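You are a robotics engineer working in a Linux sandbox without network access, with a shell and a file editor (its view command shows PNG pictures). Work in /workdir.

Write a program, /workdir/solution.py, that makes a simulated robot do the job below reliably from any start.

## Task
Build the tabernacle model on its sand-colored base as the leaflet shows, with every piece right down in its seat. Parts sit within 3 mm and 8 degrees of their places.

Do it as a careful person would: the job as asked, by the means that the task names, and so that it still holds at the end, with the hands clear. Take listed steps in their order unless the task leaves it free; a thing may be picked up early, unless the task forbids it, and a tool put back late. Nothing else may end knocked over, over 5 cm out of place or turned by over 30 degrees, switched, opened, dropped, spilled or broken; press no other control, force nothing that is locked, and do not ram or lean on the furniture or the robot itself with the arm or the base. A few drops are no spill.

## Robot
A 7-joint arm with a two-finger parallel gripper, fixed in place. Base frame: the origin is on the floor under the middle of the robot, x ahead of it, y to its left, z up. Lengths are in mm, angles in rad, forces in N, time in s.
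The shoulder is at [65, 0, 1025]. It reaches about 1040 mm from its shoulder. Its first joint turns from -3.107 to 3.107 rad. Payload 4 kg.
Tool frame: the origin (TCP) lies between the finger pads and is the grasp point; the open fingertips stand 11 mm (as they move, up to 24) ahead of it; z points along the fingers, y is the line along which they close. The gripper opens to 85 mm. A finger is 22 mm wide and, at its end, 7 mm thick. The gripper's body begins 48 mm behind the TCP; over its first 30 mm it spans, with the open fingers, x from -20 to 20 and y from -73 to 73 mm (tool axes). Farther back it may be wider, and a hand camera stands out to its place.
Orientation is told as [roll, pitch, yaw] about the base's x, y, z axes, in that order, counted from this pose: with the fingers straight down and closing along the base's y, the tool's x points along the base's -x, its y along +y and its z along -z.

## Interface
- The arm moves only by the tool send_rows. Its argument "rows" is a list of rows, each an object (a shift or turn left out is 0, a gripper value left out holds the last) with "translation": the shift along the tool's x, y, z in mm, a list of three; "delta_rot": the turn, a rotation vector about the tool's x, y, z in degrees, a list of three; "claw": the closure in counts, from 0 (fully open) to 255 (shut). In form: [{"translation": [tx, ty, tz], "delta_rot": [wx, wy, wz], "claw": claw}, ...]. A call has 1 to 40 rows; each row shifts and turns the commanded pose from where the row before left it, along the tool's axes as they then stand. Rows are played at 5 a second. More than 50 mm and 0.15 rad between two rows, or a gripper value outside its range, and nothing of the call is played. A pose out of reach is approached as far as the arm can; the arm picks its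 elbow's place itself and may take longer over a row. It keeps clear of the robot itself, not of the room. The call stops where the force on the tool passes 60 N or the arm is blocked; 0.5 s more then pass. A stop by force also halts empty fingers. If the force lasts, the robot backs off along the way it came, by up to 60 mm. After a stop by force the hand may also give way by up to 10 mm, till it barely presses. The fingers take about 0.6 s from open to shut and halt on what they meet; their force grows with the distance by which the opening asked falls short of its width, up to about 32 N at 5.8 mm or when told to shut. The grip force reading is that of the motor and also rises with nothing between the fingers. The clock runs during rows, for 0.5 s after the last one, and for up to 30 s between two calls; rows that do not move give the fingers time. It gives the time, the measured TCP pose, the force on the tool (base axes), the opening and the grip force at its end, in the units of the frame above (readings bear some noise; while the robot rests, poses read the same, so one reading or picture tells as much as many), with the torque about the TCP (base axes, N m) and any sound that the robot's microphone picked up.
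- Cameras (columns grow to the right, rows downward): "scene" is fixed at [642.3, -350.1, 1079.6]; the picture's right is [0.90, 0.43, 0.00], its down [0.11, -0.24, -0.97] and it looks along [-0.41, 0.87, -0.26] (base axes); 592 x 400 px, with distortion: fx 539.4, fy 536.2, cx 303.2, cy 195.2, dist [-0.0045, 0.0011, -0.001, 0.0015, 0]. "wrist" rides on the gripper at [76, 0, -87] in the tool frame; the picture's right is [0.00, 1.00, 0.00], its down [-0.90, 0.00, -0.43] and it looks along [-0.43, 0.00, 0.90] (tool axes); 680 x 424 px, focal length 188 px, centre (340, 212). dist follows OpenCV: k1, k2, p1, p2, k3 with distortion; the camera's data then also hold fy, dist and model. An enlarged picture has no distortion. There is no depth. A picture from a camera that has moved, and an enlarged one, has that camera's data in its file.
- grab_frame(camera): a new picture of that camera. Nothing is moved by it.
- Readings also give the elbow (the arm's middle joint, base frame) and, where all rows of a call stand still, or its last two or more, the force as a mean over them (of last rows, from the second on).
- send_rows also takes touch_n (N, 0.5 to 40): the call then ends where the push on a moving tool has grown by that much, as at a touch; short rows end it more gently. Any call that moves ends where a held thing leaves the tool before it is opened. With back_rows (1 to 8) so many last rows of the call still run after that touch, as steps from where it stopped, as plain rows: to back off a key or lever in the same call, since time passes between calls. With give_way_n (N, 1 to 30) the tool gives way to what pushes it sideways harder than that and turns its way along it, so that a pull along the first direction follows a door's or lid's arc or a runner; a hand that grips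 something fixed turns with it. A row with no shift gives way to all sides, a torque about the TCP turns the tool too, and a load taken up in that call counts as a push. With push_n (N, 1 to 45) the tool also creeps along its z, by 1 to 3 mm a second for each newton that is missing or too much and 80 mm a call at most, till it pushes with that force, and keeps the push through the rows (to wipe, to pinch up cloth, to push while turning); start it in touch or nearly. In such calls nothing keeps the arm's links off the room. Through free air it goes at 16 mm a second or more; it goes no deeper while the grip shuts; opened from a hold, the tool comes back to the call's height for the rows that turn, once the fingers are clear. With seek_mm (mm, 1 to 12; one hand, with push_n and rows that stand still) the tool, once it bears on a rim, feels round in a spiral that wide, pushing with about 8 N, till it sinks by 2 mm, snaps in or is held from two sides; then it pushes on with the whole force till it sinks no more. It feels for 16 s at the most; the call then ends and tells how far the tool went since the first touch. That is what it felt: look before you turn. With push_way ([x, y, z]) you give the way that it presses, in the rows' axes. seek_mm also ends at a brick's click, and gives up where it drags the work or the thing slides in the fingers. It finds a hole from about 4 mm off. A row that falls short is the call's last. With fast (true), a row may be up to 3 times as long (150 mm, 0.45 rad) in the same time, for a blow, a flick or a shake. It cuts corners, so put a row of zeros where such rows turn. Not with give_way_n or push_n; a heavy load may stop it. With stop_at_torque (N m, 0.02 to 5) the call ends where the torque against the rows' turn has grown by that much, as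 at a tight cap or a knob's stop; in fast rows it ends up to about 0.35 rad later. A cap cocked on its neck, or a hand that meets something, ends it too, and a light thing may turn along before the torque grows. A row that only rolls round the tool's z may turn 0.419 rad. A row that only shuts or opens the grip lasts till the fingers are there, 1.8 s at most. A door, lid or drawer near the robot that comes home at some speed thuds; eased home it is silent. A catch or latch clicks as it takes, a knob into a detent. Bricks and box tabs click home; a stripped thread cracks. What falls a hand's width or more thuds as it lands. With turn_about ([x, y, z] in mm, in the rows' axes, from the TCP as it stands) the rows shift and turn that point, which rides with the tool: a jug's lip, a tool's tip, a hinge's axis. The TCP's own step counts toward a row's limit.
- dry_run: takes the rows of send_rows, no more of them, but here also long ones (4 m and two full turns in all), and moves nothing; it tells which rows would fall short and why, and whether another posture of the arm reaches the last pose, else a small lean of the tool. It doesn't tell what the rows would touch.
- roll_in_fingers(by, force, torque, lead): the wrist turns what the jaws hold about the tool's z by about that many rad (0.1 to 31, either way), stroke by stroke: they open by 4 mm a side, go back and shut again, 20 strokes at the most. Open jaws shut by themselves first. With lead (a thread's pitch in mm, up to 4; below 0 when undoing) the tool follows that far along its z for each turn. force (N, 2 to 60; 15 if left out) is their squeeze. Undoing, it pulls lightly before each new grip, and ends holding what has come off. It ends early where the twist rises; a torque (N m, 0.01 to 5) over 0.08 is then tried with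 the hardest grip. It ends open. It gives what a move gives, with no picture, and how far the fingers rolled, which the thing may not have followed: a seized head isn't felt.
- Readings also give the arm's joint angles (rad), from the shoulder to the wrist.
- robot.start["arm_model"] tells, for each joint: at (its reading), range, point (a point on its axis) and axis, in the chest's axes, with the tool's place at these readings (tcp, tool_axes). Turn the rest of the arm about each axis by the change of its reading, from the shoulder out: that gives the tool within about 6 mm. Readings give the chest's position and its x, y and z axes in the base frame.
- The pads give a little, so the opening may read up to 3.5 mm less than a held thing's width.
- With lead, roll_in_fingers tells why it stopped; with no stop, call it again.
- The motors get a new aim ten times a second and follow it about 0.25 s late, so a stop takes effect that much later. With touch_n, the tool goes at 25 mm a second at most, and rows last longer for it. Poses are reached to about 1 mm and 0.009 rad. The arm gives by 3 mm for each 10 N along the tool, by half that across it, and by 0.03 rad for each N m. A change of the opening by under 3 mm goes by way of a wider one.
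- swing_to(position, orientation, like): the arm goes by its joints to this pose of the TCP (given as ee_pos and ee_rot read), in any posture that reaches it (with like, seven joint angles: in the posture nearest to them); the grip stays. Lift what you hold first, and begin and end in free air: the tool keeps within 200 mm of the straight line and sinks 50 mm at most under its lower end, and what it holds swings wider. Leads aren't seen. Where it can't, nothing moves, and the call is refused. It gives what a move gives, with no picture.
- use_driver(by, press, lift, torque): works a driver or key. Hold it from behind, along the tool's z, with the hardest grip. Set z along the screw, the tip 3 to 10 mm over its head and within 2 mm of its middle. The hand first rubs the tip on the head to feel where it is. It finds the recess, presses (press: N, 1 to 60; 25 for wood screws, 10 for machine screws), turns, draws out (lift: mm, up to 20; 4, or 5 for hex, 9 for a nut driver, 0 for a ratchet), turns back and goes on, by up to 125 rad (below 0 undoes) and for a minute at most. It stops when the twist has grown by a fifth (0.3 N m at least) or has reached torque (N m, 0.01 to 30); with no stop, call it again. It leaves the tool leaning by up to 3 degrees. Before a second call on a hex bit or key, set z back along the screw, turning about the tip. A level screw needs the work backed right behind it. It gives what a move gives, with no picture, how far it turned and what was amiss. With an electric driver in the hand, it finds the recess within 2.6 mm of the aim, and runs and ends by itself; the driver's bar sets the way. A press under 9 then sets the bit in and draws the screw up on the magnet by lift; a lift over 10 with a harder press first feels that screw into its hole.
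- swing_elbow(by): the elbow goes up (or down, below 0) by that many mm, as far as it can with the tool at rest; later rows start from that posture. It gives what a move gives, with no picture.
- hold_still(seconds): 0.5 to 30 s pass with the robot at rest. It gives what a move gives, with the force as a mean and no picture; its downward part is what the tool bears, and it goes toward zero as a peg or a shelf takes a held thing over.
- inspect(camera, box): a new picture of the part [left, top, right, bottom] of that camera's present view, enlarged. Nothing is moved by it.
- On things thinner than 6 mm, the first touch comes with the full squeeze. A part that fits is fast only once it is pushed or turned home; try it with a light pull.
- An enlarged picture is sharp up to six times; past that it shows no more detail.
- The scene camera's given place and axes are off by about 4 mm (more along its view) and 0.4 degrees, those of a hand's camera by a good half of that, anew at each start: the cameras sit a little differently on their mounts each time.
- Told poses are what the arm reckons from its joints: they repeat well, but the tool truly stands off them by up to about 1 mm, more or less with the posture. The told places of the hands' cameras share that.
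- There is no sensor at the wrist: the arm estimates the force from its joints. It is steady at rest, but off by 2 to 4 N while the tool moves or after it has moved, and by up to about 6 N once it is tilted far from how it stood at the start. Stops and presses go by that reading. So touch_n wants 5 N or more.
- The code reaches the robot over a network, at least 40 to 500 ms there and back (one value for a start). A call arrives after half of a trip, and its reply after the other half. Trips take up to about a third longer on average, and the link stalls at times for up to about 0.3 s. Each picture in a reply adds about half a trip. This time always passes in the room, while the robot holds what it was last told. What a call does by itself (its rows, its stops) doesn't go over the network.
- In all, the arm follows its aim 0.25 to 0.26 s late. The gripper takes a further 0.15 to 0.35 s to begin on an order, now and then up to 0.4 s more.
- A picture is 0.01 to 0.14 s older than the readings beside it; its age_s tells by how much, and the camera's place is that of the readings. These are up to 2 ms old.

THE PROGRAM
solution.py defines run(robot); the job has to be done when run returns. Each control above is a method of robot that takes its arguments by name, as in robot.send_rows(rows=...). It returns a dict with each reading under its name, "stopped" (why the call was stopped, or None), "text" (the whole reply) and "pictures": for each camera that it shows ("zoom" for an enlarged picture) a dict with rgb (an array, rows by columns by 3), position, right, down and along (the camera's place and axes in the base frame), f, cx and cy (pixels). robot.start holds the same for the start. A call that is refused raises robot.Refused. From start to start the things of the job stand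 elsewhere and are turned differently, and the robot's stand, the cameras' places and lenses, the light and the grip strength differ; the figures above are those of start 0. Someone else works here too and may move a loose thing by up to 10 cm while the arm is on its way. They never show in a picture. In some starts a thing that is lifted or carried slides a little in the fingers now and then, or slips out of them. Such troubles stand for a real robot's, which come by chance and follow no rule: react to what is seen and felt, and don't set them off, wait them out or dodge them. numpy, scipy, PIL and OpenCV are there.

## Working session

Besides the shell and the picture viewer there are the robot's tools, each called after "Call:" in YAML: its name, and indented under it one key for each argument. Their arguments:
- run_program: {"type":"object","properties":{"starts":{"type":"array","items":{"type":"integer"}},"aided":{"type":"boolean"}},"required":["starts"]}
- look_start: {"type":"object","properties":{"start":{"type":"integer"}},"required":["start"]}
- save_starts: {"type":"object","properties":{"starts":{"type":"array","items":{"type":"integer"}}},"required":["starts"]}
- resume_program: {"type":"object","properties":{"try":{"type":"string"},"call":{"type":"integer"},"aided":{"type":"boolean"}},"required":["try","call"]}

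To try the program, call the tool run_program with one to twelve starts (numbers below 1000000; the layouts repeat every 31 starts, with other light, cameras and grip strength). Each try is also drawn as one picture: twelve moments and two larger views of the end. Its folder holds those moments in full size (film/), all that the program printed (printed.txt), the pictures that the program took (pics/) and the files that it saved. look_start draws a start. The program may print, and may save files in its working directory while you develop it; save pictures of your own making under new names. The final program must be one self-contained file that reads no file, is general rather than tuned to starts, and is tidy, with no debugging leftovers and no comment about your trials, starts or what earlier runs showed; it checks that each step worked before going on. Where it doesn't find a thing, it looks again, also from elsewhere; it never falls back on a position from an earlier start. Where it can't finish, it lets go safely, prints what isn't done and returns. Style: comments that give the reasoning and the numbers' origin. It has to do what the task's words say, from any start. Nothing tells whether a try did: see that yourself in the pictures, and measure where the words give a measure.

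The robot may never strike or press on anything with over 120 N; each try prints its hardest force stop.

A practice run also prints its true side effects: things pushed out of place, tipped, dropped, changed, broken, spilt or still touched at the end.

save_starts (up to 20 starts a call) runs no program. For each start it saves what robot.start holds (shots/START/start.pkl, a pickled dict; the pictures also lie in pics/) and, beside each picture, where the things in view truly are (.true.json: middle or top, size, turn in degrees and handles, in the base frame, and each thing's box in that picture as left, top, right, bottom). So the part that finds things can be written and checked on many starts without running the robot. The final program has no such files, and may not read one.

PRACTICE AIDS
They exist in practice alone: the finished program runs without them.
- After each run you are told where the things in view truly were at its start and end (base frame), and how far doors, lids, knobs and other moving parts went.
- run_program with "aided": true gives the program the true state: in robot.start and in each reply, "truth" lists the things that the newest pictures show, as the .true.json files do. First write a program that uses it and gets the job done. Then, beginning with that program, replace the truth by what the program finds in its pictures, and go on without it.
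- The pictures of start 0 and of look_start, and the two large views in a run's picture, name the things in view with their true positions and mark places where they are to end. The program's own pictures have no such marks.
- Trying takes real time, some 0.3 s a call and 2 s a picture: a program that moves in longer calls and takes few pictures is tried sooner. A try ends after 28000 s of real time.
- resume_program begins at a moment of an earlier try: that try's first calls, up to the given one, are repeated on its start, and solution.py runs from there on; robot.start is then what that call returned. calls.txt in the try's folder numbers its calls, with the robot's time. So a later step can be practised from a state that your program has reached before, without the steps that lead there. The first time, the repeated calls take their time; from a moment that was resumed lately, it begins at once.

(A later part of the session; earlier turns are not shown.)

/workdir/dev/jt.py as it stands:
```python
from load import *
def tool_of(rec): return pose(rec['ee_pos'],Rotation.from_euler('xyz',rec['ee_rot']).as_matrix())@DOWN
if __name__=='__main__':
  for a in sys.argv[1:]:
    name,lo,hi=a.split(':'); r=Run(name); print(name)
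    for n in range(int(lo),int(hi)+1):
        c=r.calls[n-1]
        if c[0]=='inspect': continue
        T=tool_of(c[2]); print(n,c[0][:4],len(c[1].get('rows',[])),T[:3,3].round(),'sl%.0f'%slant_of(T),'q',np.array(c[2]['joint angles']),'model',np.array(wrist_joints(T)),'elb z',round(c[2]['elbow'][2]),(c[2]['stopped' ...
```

```bash
cd /workdir && sed -n 331,600p src/f_job.py; cat dev/tail.py; cat dev/iksim.py
```

```text
    def hold(self, kind, grip):
        self.held, self.grip = kind, grip
        self.arm.pivot = grip.pivot if kind else Z * fingertips(self.arm.width)

    def take(self, piece, plan):
        arm, grip = self.arm, plan.grip
        piece.pose, self.stance, self.last_seen = plan.start, grip.stance(plan.start), piece.middle
        opening = grip.opening(piece.pose, PLAY_TO_TAKE)
        arm.pivot = Z * fingertips(grip.width)
        self.travel(grip.stance(piece.pose, LOOK_FROM), opening=opening)
        if not self.measure(piece):
            self.loose.remove(piece)
            raise Trouble("it isn't where it was")
        stance = grip.stance(piece.pose)
        if self.surroundings(but=piece).room(hand_at(stance, opening)) < 0:
            raise Trouble('there is no room for the hand where it stands now')
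        # The fingertips come forward as they shut, and have to stay off the table.
        stance = shifted(stance, Z * max(0, self.table_z + 0.2 - lowest(hand_at(stance, grip.width))))
        arm.move(grip.stance(piece.pose, LOOK_FROM - 8), settle=1)
        arm.move(stance, step=5, touch_n=TOUCH)
        if norm((arm.tool - stance)[:3, 3]) > 1:
            arm.move(stance)
        arm.set_opening(0)
        if abs(arm.width - grip.width) > WIDTH_TOLERANCE:
            raise Trouble(f'the fingers closed to {arm.width} mm instead of {grip.width}')
        self.loose.remove(piece)
        # The pads square the piece up and centre it between them; along them it stays where it stood.
        along_pads = (apply(inverse(arm.tool) @ piece.pose, grip.centre) - apply(grip.piece, grip.centre)) * (1, 0, 1)
        self.hold(piece.kind, replace(grip, piece=shifted(grip.piece, along_pads)))
        arm.move(shifted(arm.tool, Z * 14), step=6, settle=1, touch_n=20)       # gently, out of its rack

    def easiest(self, places, play):
        """Of (pose, cost) pairs, the pose to which the held piece is most easily brought, or None."""
        around, best = self.surroundings(), (np.inf, None)
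        for place, cost in places:
            for T in self.held.likenesses(place):
                turn = cost + 0.25 * abs(turning(self.arm.tool, self.grip.tool_for(T), self.grip.pivot)[1])
                total = turn + stance_cost(self.held, self.grip, T, play, around, best[0] - turn)
                if total < best[0]:
                    best = total, T
        return best[1]

    def carry(self, place, offset):
        self.stance, end = self.grip.stance(place), shifted(self.grip.tool_for(place), offset)
        route = low_route(self.arm.tool, end, self.grip, self.held.shape, self.surroundings())
        self.arm.move(route[0], *route, step=20, halts=False)

    def see_grip(self, shape):
        """Measures how the piece sits in the fingers; gives the hand camera's view."""
        if abs(self.arm.width - self.grip.width) > WIDTH_TOLERANCE:
            raise Trouble('it slipped in the fingers')
        region = corners(self.held.shape, self.arm.tool @ self.grip.piece, 22)
        views = [self.arm.look(region, 3), *self.from_aside(region)]
        fit = fit_held(views, shape, self.grip.piece, self.pieces())
        if fit.support < 0.5 and self.side_view:        # something may stand in the fixed camera's way
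            alone = fit_held(views[:1], shape, self.grip.piece, self.pieces())
            fit = alone if alone.support > fit.support + 0.15 else fit
        if fit.support < 0.35:
            raise Trouble("it can't be made out in the fingers")
        self.hold(self.held, replace(self.grip, piece=fit.pose))
        return views[0]

    def see_held(self, seat):
        """Looks at the piece in the fingers and the base together. Gives the piece's pose and its goal's, as seen."""
        kind = self.held
        sunk = (self.arm.tool @ self.grip.piece)[2, 3] < self.goal(seat)[2, 3] + kind.plunge - 1
        view = self.see_grip(kind.seated if sunk else kind.shape)
        piece = view.tool @ self.grip.piece
        return piece, kind.nearest_likeness(self.goal(seat, self.see_base(view, [(kind.shape, piece)])), piece)

    def correction(self, piece, goal, rise):
        """The tool pose that brings the piece, seen at `piece`, to this height over its goal."""
        return shifted(goal, Z * rise) @ inverse(piece) @ self.arm.tool

    def way_in(self, seat):
        """The level direction in which a piece over its seat gains most room from its neighbours; zero if it has none."""
        over = shifted(self.goal(seat), Z * (seat.kind.plunge + HOVER))

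        def room(way):
            return sum(gap([(seat.kind.shape, shifted(over, way * by))], self.built()) for by in (3, 7, 12)) - norm(way)

        return max((self.base[:3, :3] @ (x, y, 0) for x in (0, -1, 1) for y in (0, -1, 1)), key=room)

    def approach(self, seat):
        """Brings the held piece to just over its seat, from the side where there is room."""
        arm, way, hover = self.arm, self.way_in(seat), seat.kind.plunge + HOVER
        goal = self.easiest([(self.goal(seat), 0)], PLAY_TO_LEAVE)
        if goal is None:
            raise Trouble('the grip leaves no room at the seat')
        self.carry(goal, 12 * way + Z * (hover + 9))
        over = shifted(self.correction(*self.see_held(seat), hover), 2 * way)
        arm.move(shifted(over, Z * max(0, arm.tool[2, 3] - over[2, 3])), step=5, settle=1)
        arm.move(over, step=5, touch_n=TOUCH)

    def insert(self, seat):
        """Aims the piece by sight and lowers it into its seat. Gives its pose and its goal's, as seen at the end."""
        arm, plunge = self.arm, seat.kind.plunge
        for _ in range(3):
            piece, goal = self.see_held(seat)
            over, home = (self.correction(piece, goal, rise) for rise in (plunge + 3, -2))
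            arm.move(over, step=3, settle=2)
            arm.reach(home, step=2, touch_n=TOUCH)
            piece, goal = self.see_held(seat)
            aside, up, _ = misfit(piece, goal)
            if aside < 4 and 2 <= up < plunge + 2:
                arm.wiggle()
                arm.reach(shifted(arm.tool, -Z * (up + 1)), step=2, touch_n=TOUCH)
                piece, goal = self.see_held(seat)
                aside, up, _ = misfit(piece, goal)
            if aside < 2.5 and up < 2:
                return piece, goal
            arm.move(shifted(arm.tool, Z * max(2, plunge + HOVER - up)), step=4)
        raise Trouble("it won't go down into its seat")

    def let_go(self, piece, goal):
        """Opens and draws back. A wall that went in leaning would stay so; the loosened fingers set it upright."""
        arm, width, closing_line = self.arm, self.grip.width, self.arm.tool[:3, 1]
        lean = apply(goal - piece, self.grip.centre) @ closing_line
        self.last_seen = apply(piece, self.held.shape.middle)
        self.hold(None, None)
        if abs(lean) > 1:
            arm.set_opening(width + 4)
            arm.reach(shifted(arm.tool, closing_line * np.clip(lean, -7, 7)), step=2)
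        arm.set_opening(width + 2 * PLAY_TO_LEAVE)
        arm.move(shifted(arm.tool, Z * 25), shifted(arm.tool, Z * LOOK_FROM), step=12)

    def set_down(self, place=None):
        """Sets the held piece down on the table: at a given place, or else where that is easiest, upright if it can be."""
        arm, kind = self.arm, self.held
        here = arm.tool @ self.grip.piece
        if place is None:
            stages = stages_for(kind, apply(here, kind.shape.middle), self.surroundings())
            place = self.easiest([(T, cost + tilt_of(T)) for T, cost in stages], PLAY_TO_TAKE)
        if place is None:
            raise Trouble('there is no place to set it down')
        self.carry(place, Z * CLEARANCE)
        with contextlib.suppress(Trouble):      # if it can't be made out, the touch still finds the table
            self.see_grip(kind.shape)
        down = self.grip.stance(place)
        arm.move(shifted(down, Z * max(8, arm.tool[2, 3] - down[2, 3])), step=5, settle=1)
        arm.reach(shifted(down, -Z * 3), step=2, touch_n=TOUCH)
        self.loose.append(Piece(kind, place, kind.shape, astray=True))
        self.let_go(place, place)

    def see_seated(self, seat, view):
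        """Measures the piece in a seat. Gives its Fit, in the base's frame, and whether it is right down in the seat."""
        shape = seat.kind.seated
        base = self.see_base(view, [(shape, self.goal(seat))])
        fit = fit_seated(view, shape, self.goal(seat, base), self.pieces(but=seat))
        right = fit.support > 0.35 and sits_right(seat.kind, fit.pose, self.goal(seat, base))
        return replace(fit, pose=inverse(base) @ fit.pose), right

    def advance(self, seat):
        """One move towards filling the seat."""
        piece, plan = self.choose(seat)
        self.take(piece, plan)
        if plan.staging:
            self.set_down(plan.goal)
            return
        self.approach(seat)
        self.let_go(*self.insert(seat))
        fit, right = self.see_seated(seat, self.arm.look(corners(seat.kind.seated, self.goal(seat), 30), 3.5))
        if not right:
            raise Trouble("it doesn't seem to sit right after the release")
        self.seated[seat] = fit.pose

    def free_hand(self):
        """Sets down what the hand holds, opens it and lifts it clear."""
        arm = self.arm
        if self.held and arm.width > 2:
            arm.reach(shifted(arm.tool, Z * 14), step=5, settle=1)
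            self.set_down()
        if self.held:
            self.last_seen = apply(arm.tool @ self.grip.piece, self.held.shape.middle)
            self.hold(None, None)
        arm.set_opening(arm.width + 2 * PLAY_TO_LEAVE)
        arm.reach(self.raised(arm.tool), step=10)

    def take_stock(self, seat):
        """Seeks the seat's piece if it is missing. It may turn out to be in the seat."""
        if self.missing(seat.kind):
            self.seek(seat.kind)
        for piece in self.loose:
            if piece.kind is seat.kind and sits_right(seat.kind, piece.pose, self.goal(seat)):
                self.loose.remove(piece)
                self.seated[seat] = inverse(self.base) @ piece.pose
                return

    def fill(self, seat):
        troubled, self.failed = False, []
        for _ in range(MOVES):
            try:
                if troubled:
                    self.free_hand()
                    self.relocate_base()
                troubled, self.stance = False, None
                self.take_stock(seat)
                if seat not in self.seated:
                    self.advance(seat)
                if seat in self.seated:
                    return
            except Trouble as trouble:
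                print(f'{seat.kind.name}: {trouble}')
                troubled = True
                self.failed += [] if self.stance is None else [self.stance]
        raise Trouble(f'the {seat.kind.name} could not be seated')

    # The whole

    def review(self):
        """Looks over the finished model from up to four sides. Gives the seats whose pieces look wrong from them all.

        A piece that carries another is mostly hidden by it, and is right if that one is.
        """
        doubtful = [seat for seat in self.seats if not any(seat in other.on for other in self.seats)]
        for around, tilt in ((180, 0), (90, 10), (270, 10), (180, 25)):
            if doubtful:
                self.go_to_view(viewpoint(apply(self.base, (-20, 0, 30)), 260, around, tilt))
                view = self.arm.look(corners(BASE, shifted(self.base, Z * 40)), 3)
                with contextlib.suppress(Trouble):
                    doubtful = [seat for seat in doubtful if not self.see_seated(seat, view)[1]]
        return doubtful

    def build(self):
        for attempt in range(3):
            try:
                self.find_base()
                self.survey()
                break
            except Trouble:
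                if attempt == 2:
                    raise
        for seat in self.seats:
            self.fill(seat)
        for seat in self.review():
            del self.seated[seat]
            self.last_seen = apply(self.goal(seat), seat.kind.shape.middle)
            self.fill(seat)

    def withdraw(self):
        """Ends with the hand empty and clear. What can't be carried to a free place is lowered where it is."""
        if self.table is None:
            return
        with contextlib.suppress(Trouble):
            self.free_hand()
        if self.held:
            self.arm.reach(shifted(self.arm.tool, Z * (self.table_z - self.arm.tool[2, 3])), step=4, touch_n=TOUCH)
            self.hold(None, None)
            self.free_hand()


def run(robot):
    builder = Builder(robot)
    try:
        builder.build()
    except Trouble as trouble:
        undone = ', '.join(seat.kind.name for seat in builder.seats if seat not in builder.seated)
        print(f'Stopped: {trouble}. Not done: {undone}')
    with contextlib.suppress(Trouble):
        builder.withdraw()

# ---- development harness (not part of the final program)
import time as _time, pickle as _pickle, traceback as _tb, builtins as _bi, os as _os
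np.set_printoptions(suppress=True, precision=2, linewidth=200)
DROPS = lambda kind: 0.35; DROP_SEED = 0
_LOG = open('log.txt', 'w'); _CALLS = []; _T0 = _time.time(); _B = [None]
def _log(*a):
    _bi.print('[%d]' % len(_CALLS), *a, file=_LOG, flush=True)
def print(*a):
    _bi.print(('[%d] ' % len(_CALLS) + ' '.join(map(str, a)))[:100]); _log('PRINT', *a)
def _six(T): return np.r_[T[:3, 3], np.degrees(cv2.Rodrigues(T[:3, :3].copy())[0].ravel())]
class _Rec:
    def __init__(s, r): s._r = r; s.start = r.start; s.Refused = r.Refused
    def __getattr__(s, name):
        f = getattr(s._r, name)
        def g(**kw):
            t = _time.time()
            try: out = f(**kw)
            except s.Refused as e:
                _log('REFUSED', name, e); raise
            rec = {k: v for k, v in out.items() if k != 'pictures'}
            rec['pictures'] = {c: {k: v for k, v in p.items() if k != 'rgb'} for c, p in (out.get('pictures') or {}).items()}
            _CALLS.append((name, kw, rec)); _pickle.dump(_CALLS[-1], _CF); _CF.flush()
            if name != 'inspect':
                _log('   ', name, len(kw.get('rows', [])), {k: v for k, v in kw.items() if k != 'rows'}, out.get('ee_pos'), 'F', out.get('force'), 'w', out.get('gripper_width'), 'q7', out.get('joint angles', [0])[-1], out.get('stopped') or '', *[l for l in out.get('text', '').split('\n') if 'sound' in l.lower() or 'hear' in l.lower()])
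            _truth(out)
            return out
        return g
_TR = {}
def _truth(out):
    tr = out.get('truth')
    if not tr: return
    if isinstance(tr, dict): tr = tr.get('things', tr)
    for t in tr:
        c = np.array(t['centre']); old = _TR.setdefault(t['name'], [])
        if not any(norm(c - o[0]) < 2.5 and abs(t['tilt'] - o[1]) < 3 for o in old):
            _log('  TRUE', t['name'], c, t['yaw'], 'tilt', t['tilt']); old.append((c, t['tilt']))
def _name(shape):
    for k in {s.kind for s in leaflet_order_0}:
        if shape in (k.shape, k.seated, k.laid_out): return k.name
    return 'base' if shape is BASE else '?'
leaflet_order_0 = leaflet_order()
_CF = open('calls.seq', 'wb'); _OF = open('over.seq', 'wb')
def _over(view, shape, T, tag, others=()):
    if not _SAVE: return
    p = view.patch(apply(T, shape.middle), shape.radius + 10, 9); k = min(3., 400 / max(p.rgb.shape[:2]))
    im = cv2.resize(p.rgb.clip(0, 255).astype(np.uint8), None, fx=k, fy=k, interpolation=cv2.INTER_CUBIC)
    for u in (p.pixels(apply(T, p.edges(shape, T, others)[0])) + .5) * k - .5: cv2.circle(im, (int(round(u[0])), int(round(u[1]))), 0, (255, 0, 0), -1)
    t = '%d %s' % (len(_CALLS), tag); cv2.putText(im, t, (3, 14), 0, .45, (0, 0, 0), 3); cv2.putText(im, t, (3, 14), 0, .45, (255, 255, 255), 1)
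    _pickle.dump((len(_CALLS), tag, cv2.imencode('.jpg', im[..., ::-1])[1]), _OF); _OF.flush()
_SAVE = True
def _wrap(name, after, owner=None):
    f = getattr(owner, name) if owner else globals()[name]
    def g(*a, **k):
        t = _time.process_time(); out = f(*a, **k); after(out, _time.process_time() - t, *a, **k); return out
    setattr(owner, name, g) if owner else globals().__setitem__(name, g)
def _a_match(o, t, view, shape, seeds, reach, others=(), *a, **k):
    if o[0] > .3:
        _log('  match', _name(shape), '%.2f' % o[0], _six(o[1]), 'moved', (o[1] - seeds[0])[:2, 3], 't%.1f' % t); _over(view, shape, o[1], 'match %s %.2f' % (_name(shape), o[0]), others)
_wrap('match', _a_match)
def _a_held(o, t, views, shape, grip, others=(), *a, **k):
    d = o.pose @ inverse(grip)
    _log('  held', _name(shape), '%.2f' % o.support, o.count, 'dfoot', apply(o.pose, FOOT_POINT) - apply(grip, FOOT_POINT), 'drot', _six(d)[3:], 'nv', len(views), 't%.1f' % t)
    for v in views: _over(v, shape, views[0].tool @ o.pose, 'held %s %.2f' % (_name(shape), o.support), others)
_wrap('fit_held', _a_held)
_wrap('fit_base', lambda o, t, view, T, *a, **k: _log('  base', '%.2f' % o.support, o.count, _six(inverse(T) @ o.pose), 't%.1f' % t))
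_wrap('calibrate', lambda o, t, s, lens: _log('CAL', _six(lens.mount), _six(o[0]), o[1], lens.cast, lens.brightness))
_wrap('misfit', lambda o, t, T, goal: _log('  misfit', np.array(o), (inverse(goal) @ T)[:3, 3]))
def _a_plan(o, t, kind, *a, **k):
    if _IN[0]: return
    if o is None: return _log('PLAN', kind.name, None, 't%.1f' % t)
    g = o.grip; tl = inverse(g.piece); le = [np.degrees(norm(turn_between(g.tool_for(T), within_reach(g.tool_for(T), g.pivot)))) for T in (o.start, o.goal)]
    _log('PLAN', kind.name, 'cost %.1f w%g tilt %.0f slide %.0f lean %.1f/%.1f t%.1f rt%.0f' % (o.cost, g.width, 180 - tilt_of(tl), g.centre[0], *le, t, _time.time() - _T0), o.start[:3, 3])
    if o.staging: _log('  STAGE slants %.0f %.0f' % tuple(180 - tilt_of(g.tool_for(T)) for T in (o.start, o.goal)), 'up', o.start[2, :3], o.goal[2, :3], 'centre', g.centre, 'to', o.goal[:3, 3])
_wrap('plan_transfer', _a_plan)
_IN = [False]; _pr = plan_regrasp
def plan_regrasp(*a):
    _IN[0] = True
    try: return _pr(*a)
    finally: _IN[0] = False
_wrap('plan_regrasp', _a_plan)
_wrap('register', lambda o, t, v, b: _log('SCENE', _six(v.lens.mount), v.lens.cast, v.lens.brightness, o))
def _a_any(o, t, views, kind, spot, z, others):
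    _log('ANYHOW', kind.name, '%.2f' % o[0], 'mid', apply(o[1], kind.shape.middle), 'up', o[1][2, :3], 'spot', spot, 't%.1f' % t)
    _pickle.dump((len(_CALLS), kind.name, spot, z, [(_name(s), s in [k.kind.shape for k in leaflet_order_0], T) for s, T in others]), _AF); _AF.flush()
    for v in views: _over(v, o[2], o[1], 'any %s %.2f' % (kind.name, o[0]), others)
_AF = open('any.seq', 'wb'); _wrap('fit_anyhow', _a_any)
def _a_route(o, t, start, end, grip, shape, around):
    p = np.array([apply(T, grip.pivot) for T in o]); h = p[:, 2] - around.table.z - 5
    _log('ROUTE', len(o), 'h', h[::max(1, len(h) // 10)].round().astype(int), 'end %.0f' % h[-1], 't%.1f' % t)
    r = Relief(around, p[0], 0); im = cv2.applyColorMap((r.heights * 2.5).clip(0, 255).astype(np.uint8), cv2.COLORMAP_VIRIDIS)
    g = r.origin + r.cell * np.moveaxis(np.indices(r.heights.shape), 0, -1); im[around.table.inset(g) < 0] = 30
    for q in p: cv2.circle(im, tuple(int(x) for x in ((q[:2] - r.origin) / r.cell)[::-1]), 1, (0, 0, 255), -1)
    c = ((around.things[0][1][:2, 3] - r.origin) / r.cell).astype(int).clip(150, 350)
    _pickle.dump((len(_CALLS), 'route', cv2.imencode('.png', im[c[0] - 150:c[0] + 150, c[1] - 150:c[1] + 150])[1]), _OF); _OF.flush()
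_wrap('low_route', _a_route)
_wrap('wiggle', lambda o, t, a: _log('WIGGLE'), Arm)
# injected drops: DROPS = chance per seat that its first carry is cut short by opening the fingers
_done = set(); _carry = Builder.carry; _rng = [None]
def _carry_drop(b, place, offset):
    seat = next(s for s in b.seats if s not in b.seated and s not in _done_fail)
    if _rng[0] is None: _rng[0] = np.random.default_rng(int(abs(b.base[0, 3] * 1000)) + DROP_SEED)
    first = seat not in _done; _done.add(seat)
    if not first or _rng[0].random() > DROPS(seat.kind): return _carry(b, place, offset)
    arm = b.arm; route = low_route(arm.tool, shifted(b.grip.tool_for(place), offset), b.grip, b.held.shape, b.surroundings())
    k = int(_rng[0].integers(1, len(route) - 1)); rows, last = [], arm.tool
    for target in [route[0], *route[:k + 2]]:
        for T in path(last, target, arm.pivot, 20): rows += rows_between(last, T); last = T
    rows[max(0, len(rows) - 4)]['claw'] = claw(arm.width + 8)
    rows = rows[:-30], rows[-30:]
    _log('INJECT', seat.kind.name, k, len(route))
    for r in rows:
        if r: arm.send(r)
    arm.reach(shifted(arm.tool, Z * 30), step=15); arm.set_opening(0); arm.reach(shifted(arm.tool, -Z * 0.1))
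    raise Trouble('injected drop')
_done_fail = set(); _fill = Builder.fill
def _fill_on(b, seat):
    try:
        if any(s in _done_fail for s in seat.on): raise Trouble('x')
        _fill(b, seat)
    except Trouble as e:
        print('GAVE UP', seat.kind.name); _done_fail.add(seat)
        b.withdraw()
if DROPS: Builder.carry = _carry_drop; Builder.fill = _fill_on; Builder.review = lambda b: []
def _a_seen(o, t, b, seat, view):
    _log('CHECK', seat.kind.name, o[1], '%.2f' % o[0].support, o[0].count, 't%.1f' % t); _over(view, seat.kind.seated, b.base @ o[0].pose, 'check %s %s %.2f' % (seat.kind.name, o[1], o[0].support), b.pieces(but=seat))
_wrap('see_seated', _a_seen, Builder)
_wrap('add', lambda o, t, b, p: _log('FOUND', p.kind.name, p.pose[:3, 3], np.degrees(heading(p.pose)).round(1)), Builder)
_wrap('__init__', lambda o, t, b, r: _B.__setitem__(0, b), Builder)
_run = run
def run(robot):
    try:
        _run(_Rec(robot))
    except BaseException:
        _log(_tb.format_exc()); _bi.print(_tb.format_exc()[-400:])
    finally:
        _bi.print('seated', len(_B[0].seated), 'calls', len(_CALLS), 'real %.0f cpu %.0f' % (_time.time() - _T0, _time.process_time()))
from jt import *
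M=pickle.load(open(glob.glob('/workdir/shots/*/start.pkl')[0],'rb'))['arm_model']
AT=np.array(M['at']); PT=np.array(M['point'])+(0,0,1025); AX=unit(np.array(M['axis'])); RG=np.array(M['range'])
T0=pose(np.array(M['tcp'])+(0,0,1025),Rotation.from_matrix(np.array(M['tool_axes']).T).as_matrix())
def fk(q):
    T=np.eye(4); P=[];A=[]
    for i in range(7):
        P.append(apply(T,PT[i])); A.append(T[:3,:3]@AX[i]); T=T@turned_about(PT[i],AX[i]*(q[i]-AT[i]))
    return T@T0,np.array(P),np.array(A)
def step(q,goal,W,bias,rest,it=2):
    for k in range(it):
        T,P,A=fk(q); J=np.r_[np.cross(A,T[:3,3]-P).T/1000,A.T*.3]
        e=np.r_[(goal-T)[:3,3]/1000,T[:3,:3]@turn_between(T,goal)*.3]
        Jp=(J/W).T@np.linalg.inv((J/W)@J.T+1e-5*np.eye(6))
        q=np.clip(q+Jp@e+(np.eye(7)-Jp@J)@(bias*(rest-q))/it,*RG.T)
    return q
def rows_poses(T,rows):
    for r in rows:
        T=T@pose(r.get('translation',(0,0,0)),rad(np.array(r.get('delta_rot',(0.,0,0))))); yield T
if __name__=='__main__':
    data=[]
    for name in ('018_start6','018_start3','018_start13','018_start12'):
        r=Run(name); prev=None
        for c in r.calls:
            if c[0]=='inspect': continue
            if prev and c[0]=='send_rows' and not c[2]['stopped'] and 'out of reach' not in c[2]['text']:
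                q0,q1=np.array(prev['joint angles']),np.array(c[2]['joint angles'])
                if abs(q1[2]-q0[2])>.35 and max(slant_of(tool_of(prev)),slant_of(tool_of(c[2])))>28: data.append((q0,c[1]['rows'],q1))
            prev=c[2]
    data=data[::max(1,len(data)//30)]; print(len(data))
    def err(W,bias):
        E=[]
        for q0,rows,q1 in data:
            q=q0
            for T in rows_poses(fk(q0)[0],rows): q=step(q,T,W,bias,np.array([q[0],.5,0,1.5,0,1.2,q[6]]))
            E.append(abs(q-q1).max())
        return np.array(E)
    for W,b in ((np.ones(7),0),(np.ones(7),.02),(np.array([2,2,2,2,1,1,1.]),0),(np.array([1,1,1,1,2,2,2.]),0)):
        E=err(W,b); print(W,b,np.median(E),np.sort(E))
```

```bash
cd /workdir && sed -n 1,330p src/c_vision.py
```

```text
# --------------------------------------------------------------------------------------------------------- seeing

# Colours are told by a = ln(red / green) and b = ln(green / blue), which shade leaves alone. Each rule gives how far
# a pixel lies inside that colour's region, once the colour cast is taken out so that the table top reads TABLE_HUE.
TABLE_HUE = np.array([-0.125, 0.04])
COLOURS = {
    'table': lambda a, b: 0.085 - np.hypot(a - TABLE_HUE[0], 0.8 * (b - TABLE_HUE[1])),
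    'sand': lambda a, b: 0.11 - np.hypot(a - 0.16, 0.9 * (b - 0.28)),
    'gold': lambda a, b: np.minimum(b - a - 0.26, b - 0.42) / 2,
    'copper': lambda a, b: np.minimum(np.minimum(a - 0.26, 0.8 * a + b - 0.64), 1.5 * a + 0.22 - b) / 1.5,
    'purple': lambda a, b: np.minimum(a - 0.05, -b - 0.28) / 1.5,
    'blue': lambda a, b: np.minimum(-a - 0.08, -b - 0.36) / 1.5,
    'water': lambda a, b: np.minimum(-a - 0.27, 0.15 - abs(b + 0.25)),
}


@dataclass
class Lens:
    """What is learnt about a camera: how it really sits on its mount, and how it shows the table top."""
    mount: np.ndarray = field(default_factory=pose)
    cast: np.ndarray = field(default_factory=lambda: np.zeros(2))
    brightness: float = 120.0


def camera_of(picture):
    axes = np.column_stack([picture[k] for k in ('right', 'down', 'along')])
    return pose(picture['position'], Rotation.from_matrix(axes).as_matrix())


@dataclass
class View:
    """A picture, the pose of its camera (x right, y down, z ahead), and the hand as it stood."""
    rgb: np.ndarray
    f: float
    centre: np.ndarray
    told: np.ndarray
    lens: Lens
    tool: np.ndarray
    width: float            # the gripper's opening
    masks: dict = field(default_factory=dict)

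    @classmethod
    def of(cls, picture, lens, tool, width):
        rgb = cv2.GaussianBlur(np.asarray(picture['rgb'], np.float32), (0, 0), 0.7)
        centre = np.array([picture['cx'], picture['cy']]) - 0.5
        return cls(rgb, picture['f'], centre, camera_of(picture), lens, tool, width)

    @property
    def camera(self):
        return self.told @ self.lens.mount

    @property
    def hand(self):
        return [(fingers(round(self.width)), self.tool)]

    def pixels(self, points):
        local = apply(inverse(self.camera), points)
        return self.centre + self.f * local[..., :2] / np.maximum(local[..., 2:], 1)

    def scale(self, point):
        """Pixels to the mm at this point."""
        return self.f / max(apply(inverse(self.camera), point)[2], 1)

    def at_height(self, pixels, z):
        rays = (np.asarray(pixels) - self.centre) / self.f @ self.camera[:3, :2].T + self.camera[:3, 2]
        return self.camera[:3, 3] + rays * (z - self.camera[2, 3]) / np.minimum(rays[..., 2:], -1e-3)

    def shows(self, pixels, margin=0):
        return np.all((pixels >= margin) & (pixels <= np.array(self.rgb.shape[1::-1]) - 1 - margin), axis=-1)

    def patch(self, point, radius, scale):
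        """The part of the picture round a point, at no more than `scale` pixels to the mm."""
        k = min(1.0, scale / self.scale(point))
        rgb = cv2.resize(self.rgb, None, fx=k, fy=k, interpolation=cv2.INTER_AREA)
        corners = (self.pixels(point + np.array(list(both(radius, radius, radius))) * 0.8) + 0.5) * k - 0.5
        size = np.array(rgb.shape[1::-1])
        low = np.clip(corners.min(axis=0), 0, size - 4).astype(int)
        high = np.clip(corners.max(axis=0), low + 4, size).astype(int)
        return replace(self, rgb=rgb[low[1]:high[1], low[0]:high[0]], f=self.f * k,
                       centre=(self.centre + 0.5) * k - 0.5 - low, masks={})

    def hues(self):
        log = np.log(cv2.GaussianBlur(self.rgb, (0, 0), 0.6) + 5)
        return log[..., 0] - log[..., 1], log[..., 1] - log[..., 2]

    def colour(self, name):
        """For each pixel, from 0 to 1, whether it has this colour."""
        inside = COLOURS[name](*[hue - np.float32(cast) for hue, cast in zip(self.hues, self.lens.cast)])
        return np.clip(0.5 + inside / 0.06, 0, 1) * (self.rgb.max(axis=2) > 22)

    def likely(self, name):
        """As colour, but anything in deep shade, where hues fail, may have it too unless it is the table."""
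        shade = np.clip((0.7 - self.rgb.max(axis=2) / self.lens.brightness) / 0.15, 0, 1) * (1 - self.colour('table'))
        return np.maximum(self.colour(name), 0.6 * shade)

    def near(self, name):
        if name not in self.masks:
            self.masks[name] = grown(self.likely(name), 3)
        return self.masks[name]

    def tones(self):
        """Brightness and two hues, weighted so that a step of like size is equally telling in each."""
        r, g, b = cv2.split(np.log(self.rgb + 25))
        return cv2.merge([(r + g + b) / 3, 1.5 * (r - g), g - b])

    def draw(self, things, plain=False):
        """The mask of these (shape, pose) pairs; with plain, of the parts that show their main colour."""
        mask = np.zeros(self.rgb.shape[:2], np.uint8)
        to_camera = inverse(self.camera)
        for shape, T in things:
            C = to_camera @ T
            upside_seen = inverse(C)[2, 3] > shape.high[2]
            for solid in sorted(shape.solids, key=lambda s: s.plain != upside_seen):
                local = apply(C, solid.corners)
                if local[:, 2].max() > 5:
                    uv = self.centre + self.f * local[:, :2] / np.maximum(local[:, 2:], 5)
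                    hull = cv2.convexHull(np.clip(uv * 8, -1e5, 1e5).astype(np.int32))
                    cv2.fillConvexPoly(mask, hull, int(solid.plain or not plain), cv2.LINE_8, 3)
        return mask

    def edges(self, shape, T, others=()):
        """Points and directions of the shape's edges that this picture should show, and which are creases."""
        eye = self.camera[:3, 3]
        index = shape.edges_seen_from(apply(inverse(T), eye))
        points = apply(T, shape.points[index])
        keep = self.shows(self.pixels(points), 3)
        if shape is BASE:       # it lies under all else, and its rims fade close to other things and in their shade
            lit = grown(self.rgb.max(axis=2), 3) > 0.55 * self.lens.brightness
            clear = lit * (1 - grown(self.draw([*self.hand, *others]), round(0.8 * self.scale(T[:3, 3]))))
            keep &= sample(clear, self.pixels(points)[None])[0] > 0
        else:
            for other, place in [*self.hand, *others]:
                back = inverse(place)
                keep[keep] = ~other.hides(apply(back, points[keep]), apply(back, eye))
        return shape.points[index[keep]], shape.tangents[index[keep]], shape.dark[index[keep]]


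def sample(image, pixels):
    pixels = np.asarray(pixels, np.float32)
    return cv2.remap(image, pixels[..., 0], pixels[..., 1], cv2.INTER_LINEAR, borderMode=cv2.BORDER_REPLICATE)


def grown(mask, pixels):
    return cv2.dilate(mask, cv2.getStructuringElement(cv2.MORPH_ELLIPSE, (2 * pixels + 1,) * 2))


def across(view, points, tangents):
    """The pixels of edge points; the direction in the picture that is to the edge's left, seen from above; and how
    much each point counts, which is little on an edge that runs along the line of sight."""
    uv = view.pixels(points)
    along = unit(view.pixels(points + 0.2 * tangents) - uv)
    return uv, along[..., ::-1] * (1, -1), norm(np.cross(unit(points - view.camera[:3, 3]), tangents), axis=-1)


def edge_strength(view, colour, pixels, normals, dark):
    """From 0 to 1, how clearly the picture has an edge of a thing of this colour across these normals.

    Where `dark`, the edge is a crease: the base's shaded side, or a groove in a wall.
    """
    step = sample(view.tones, pixels + normals) - sample(view.tones, pixels - normals)
    if colour == 'sand':        # always warmer on the left; at the rims brightness says nothing, as they may glare
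        size = np.maximum(np.where(dark, step[..., 0], step[..., 1] + step[..., 2]), 0)
        return size / (size + 0.12)
    size = norm(step, axis=-1)
    if dark.any():
        left, middle, right = (sample(view.tones, pixels + side * normals)[..., 0] for side in (-2.5, 0, 2.5))
        size = np.where(dark, 2 * np.maximum((left + right) / 2 - 0.3 * abs(left - right) - middle, 0), size)
    return size / (size + 0.15) * (0.15 + 0.85 * sample(view.near(colour), pixels))


@dataclass
class Fit:
    pose: np.ndarray
    support: float = 0.0    # the share of the expected edge points that the picture bears out
    count: int = 0          # how many were expected


class Trace:
    """The places in one picture where a shape's edges are found, within `reach` mm of where a pose puts them."""

    def __init__(self, view, shape, T, edges, reach):
        self.view, (self.points, tangents, dark) = view, edges
        scale = view.scale(apply(T, shape.middle))
        uv, self.normals, self.counts = across(view, apply(T, self.points), tangents @ T[:3, :3].T)
        sweep = max(reach * scale, 2)
        steps = np.arange(-np.ceil(sweep) - 1, np.ceil(sweep) + 1.1, 0.5)
        strength = edge_strength(view, shape.colour, uv[:, None] + steps[:, None] * self.normals[:, None],
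                                 self.normals[:, None], dark[:, None])
        before, here, after = strength[:, :-2], strength[:, 1:-1], strength[:, 2:]
        peaks = here * ((here >= before) & (here > after))
        best = np.arange(len(uv)), (peaks * np.exp(-0.5 * (steps[1:-1] / sweep) ** 2)).argmax(axis=1)
        curve = np.minimum(before[best] - 2 * here[best] + after[best], -1e-6)
        offset = steps[1:-1][best[1]] + np.clip(0.25 * (before[best] - after[best]) / curve, -0.3, 0.3)
        self.found, self.trust = uv + offset[:, None] * self.normals, np.clip((peaks[best] - 0.2) / 0.3, 0, 1)
        self.outlier, self.noise = 0.35 * sweep / scale, max(0.4, 0.8 / scale)

    def misses(self, T, frame):
        """How far each point is off in mm, how that changes with the six moves in `frame`, and its weight."""
        view, points = self.view, apply(T, self.points)
        local = apply(inverse(view.camera), points)
        miss = ((self.found - view.pixels(points)) * self.normals).sum(axis=1) * local[:, 2] / view.f
        pull = np.c_[self.normals, -(self.normals * local[:, :2]).sum(axis=1) / local[:, 2]]
        pull = pull @ view.camera[:3, :3].T @ frame[:3, :3]
        # Neighbouring points err together, so each counts as if good to 0.5 mm only.
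        weight = self.counts * self.trust / (1 + (miss / self.outlier) ** 2) / 0.5 ** 2
        return miss, np.c_[pull, np.cross(apply(inverse(frame), points), pull)], weight

    def borne_out(self, T):
        return self.trust * np.exp(-0.5 * (self.misses(T, T)[0] / self.noise) ** 2)


def refine(views, shape, T, slack, others=(), frame=None, reaches=(2, 1.3, 0.9, 0.7), expected=None, drift=0.3):
    """Moves a shape until its edges lie on those of the pictures.

    slack is how far it may be off the expected pose (one sigma): three shifts in mm and three turns in degrees, along
    the axes of `frame` (by default those of the room, through the shape's origin). Edges are sought within each of
    the reaches (mm) in turn. The arm's reckoning errs with its posture, so each picture after the first may be
    shifted as a whole, by about `drift` mm.
    """
    expected = T if expected is None else expected
    frame = pose(expected[:3, 3]) if frame is None else frame
    stiffness = np.diag(np.r_[slack[:3], rad(slack[3:]), 1e-3, 1e-3, [drift] * 2 * (len(views) - 1)] ** -2.0)
    drifts = np.zeros((len(views), 2))

    def seen_in(k):
        return shifted(T, views[k].camera[:3, :2] @ drifts[k])

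    for turn, reach in enumerate(reaches):
        if turn % 2 == 0:
            edges = [view.edges(shape, T, others) for view in views]
        traces = {k: Trace(view, shape, seen_in(k), edges[k], reach)
                  for k, view in enumerate(views) if len(edges[k][0]) >= 12}
        if not traces:
            return Fit(T)
        for _ in range(4):
            moved = inverse(frame) @ T @ inverse(expected) @ frame
            matrix, pull = stiffness, -stiffness @ np.r_[moved[:3, 3], cv2.Rodrigues(moved[:3, :3])[0][:, 0], *drifts]
            for k, trace in traces.items():
                miss, rates, weight = trace.misses(seen_in(k), frame)
                rates = np.c_[rates, np.kron(np.eye(len(views))[k], trace.normals)]
                matrix, pull = matrix + rates.T * weight @ rates, pull + rates.T * weight @ miss
            step = np.linalg.solve(matrix, pull)
            T, drifts = frame @ pose(step[:3], step[3:6]) @ inverse(frame) @ T, drifts + step[6:].reshape(-1, 2)
    borne_out = np.concatenate([trace.borne_out(seen_in(k)) for k, trace in traces.items()])
    return Fit(T, np.average(borne_out, weights=np.concatenate([t.counts for t in traces.values()])), len(borne_out))


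def slide_search(view, shape, seeds, reach, others=(), detail=1.3):
    """Slides each seed pose level, by up to `reach`, to where its outline best covers the shape's colour.

    The score is an intersection over union within 4 mm of the outline; parts of another colour (bread, water, the
    altars' tops) count where the picture shows neither the main colour nor the table. Gives (score, pose), best first.
    """
    middle = apply(seeds[0], shape.middle)
    patch = view.patch(middle, 1.15 * shape.radius + 1.3 * reach + 8, detail)
    scale = patch.scale(middle)
    pad = round(reach * scale)
    seen = 1 - grown(patch.draw([*patch.hand, *others]), 1)
    main = patch.colour(shape.colour)
    masks = 1, main, patch.likely(shape.colour), (1 - main) * (1 - patch.colour('table'))
    seen, main, likely, other = (np.pad(np.float32(seen * mask), pad) for mask in masks)
    results = []
    for T in seeds:
        whole, plain = patch.draw([(shape, T)]), patch.draw([(shape, T)], plain=True)
        if whole.sum() < 12:
            continue
        near = grown(whole, max(2, round(4 * scale)))
        u, v, w, h = cv2.boundingRect(near)
        right, trim, stray, area = (
            cv2.matchTemplate(a[v:v + h + 2 * pad, u:u + w + 2 * pad], np.float32(b[v:v + h, u:u + w]), cv2.TM_CCORR)
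            for a, b in ((likely, plain), (other, whole - plain), (main, near - whole), (seen, whole)))
        _, score, _, at = cv2.minMaxLoc((right + trim) / np.maximum(area + stray, 0.5 * whole.sum()))
        middle = apply(T, shape.middle)
        by = patch.at_height(patch.pixels(middle) + np.array(at) - pad, middle[2]) - middle if pad else np.zeros(3)
        results.append((score, shifted(T, by)))
    return sorted(results, key=lambda r: -r[0])


def overlap(views, shape, T, others=()):
    scores = [score for view in views for score, _ in slide_search(view, shape, [T], 0, others, detail=3)]
    return max(0.0, np.mean(scores or 0))


def edge_search(view, shape, poses, others=()):
    """Scores poses that lie near the first by the edges under them, coarsely. Gives the scores."""
    middle = apply(poses[0], shape.middle)
    patch = view.patch(middle, shape.radius + 40, 1.5)
    points, tangents, dark = patch.edges(shape, poses[0], others)
    if len(points) < 12:
        return np.zeros(len(poses))
    pick = np.linspace(0, len(points) - 1, min(len(points), 240)).astype(int)
    poses = np.array(poses)
    turned = poses[:, :3, :3].transpose(0, 2, 1)
    uv, normals, counts = across(patch, points[pick] @ turned + poses[:, None, :3, 3], tangents[pick] @ turned)
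    return np.average(edge_strength(patch, shape.colour, uv, normals, dark[pick]) * patch.shows(uv), 1, counts)


def nudges(T, frame, *axes):
    """T moved by every combination of (axis, values): axes 0 to 2 shift in mm, 3 to 5 turn in degrees. T comes first."""
    poses = [T]
    for values in itertools.product(*[values for _, values in axes]):
        move = np.zeros(6)
        move[[axis for axis, _ in axes]] = values
        poses.append(frame @ pose(move[:3], rad(move[3:])) @ inverse(frame) @ T)
    return poses


def spot_base(view, table_z, others=()):
    """Seeks the base anywhere in a wide picture, in a map of the table's plane. Gives (score, pose) pairs."""
    cell, half = 3.0, 380
    origin = np.r_[view.at_height(view.centre, table_z)[:2].clip(-600, 600) - half * cell, table_z + BASE_HEIGHT]
    ground = origin + cell * np.dstack([*np.meshgrid(*[np.arange(2 * half)] * 2), np.zeros((2 * half,) * 2)])
    uv = view.pixels(ground)
    seen = view.shows(uv) * sample(np.float32(1 - grown(view.draw([*view.hand, *others]), 3)), uv)
    sand, table = (np.float32(sample(np.float32(view.colour(c)), uv) * seen) for c in ('sand', 'table'))
    if sand.sum() < 300:
        return []
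    results = []
    for yaw in rad(np.arange(0, 180, 4)):
        local = cell * np.dstack(np.meshgrid(*[np.arange(-66, 67)] * 2)) @ pose(turn=Z * yaw)[:2, :2]
        out = (abs(local) - (165, 62.5)).max(axis=2)
        inside, around = (np.float32(m / m.sum()) for m in (out < 0, (out > 3) & (out < 20)))
        score = cv2.matchTemplate(sand - table, inside, cv2.TM_CCORR) + \
            cv2.matchTemplate(table - sand, around, cv2.TM_CCORR)
        _, top, _, at = cv2.minMaxLoc(score)
        results.append((top, pose(origin + cell * np.array([at[0] + 66, at[1] + 66, 0]), Z * yaw)))
    return sorted(results, key=lambda r: -r[0])
```

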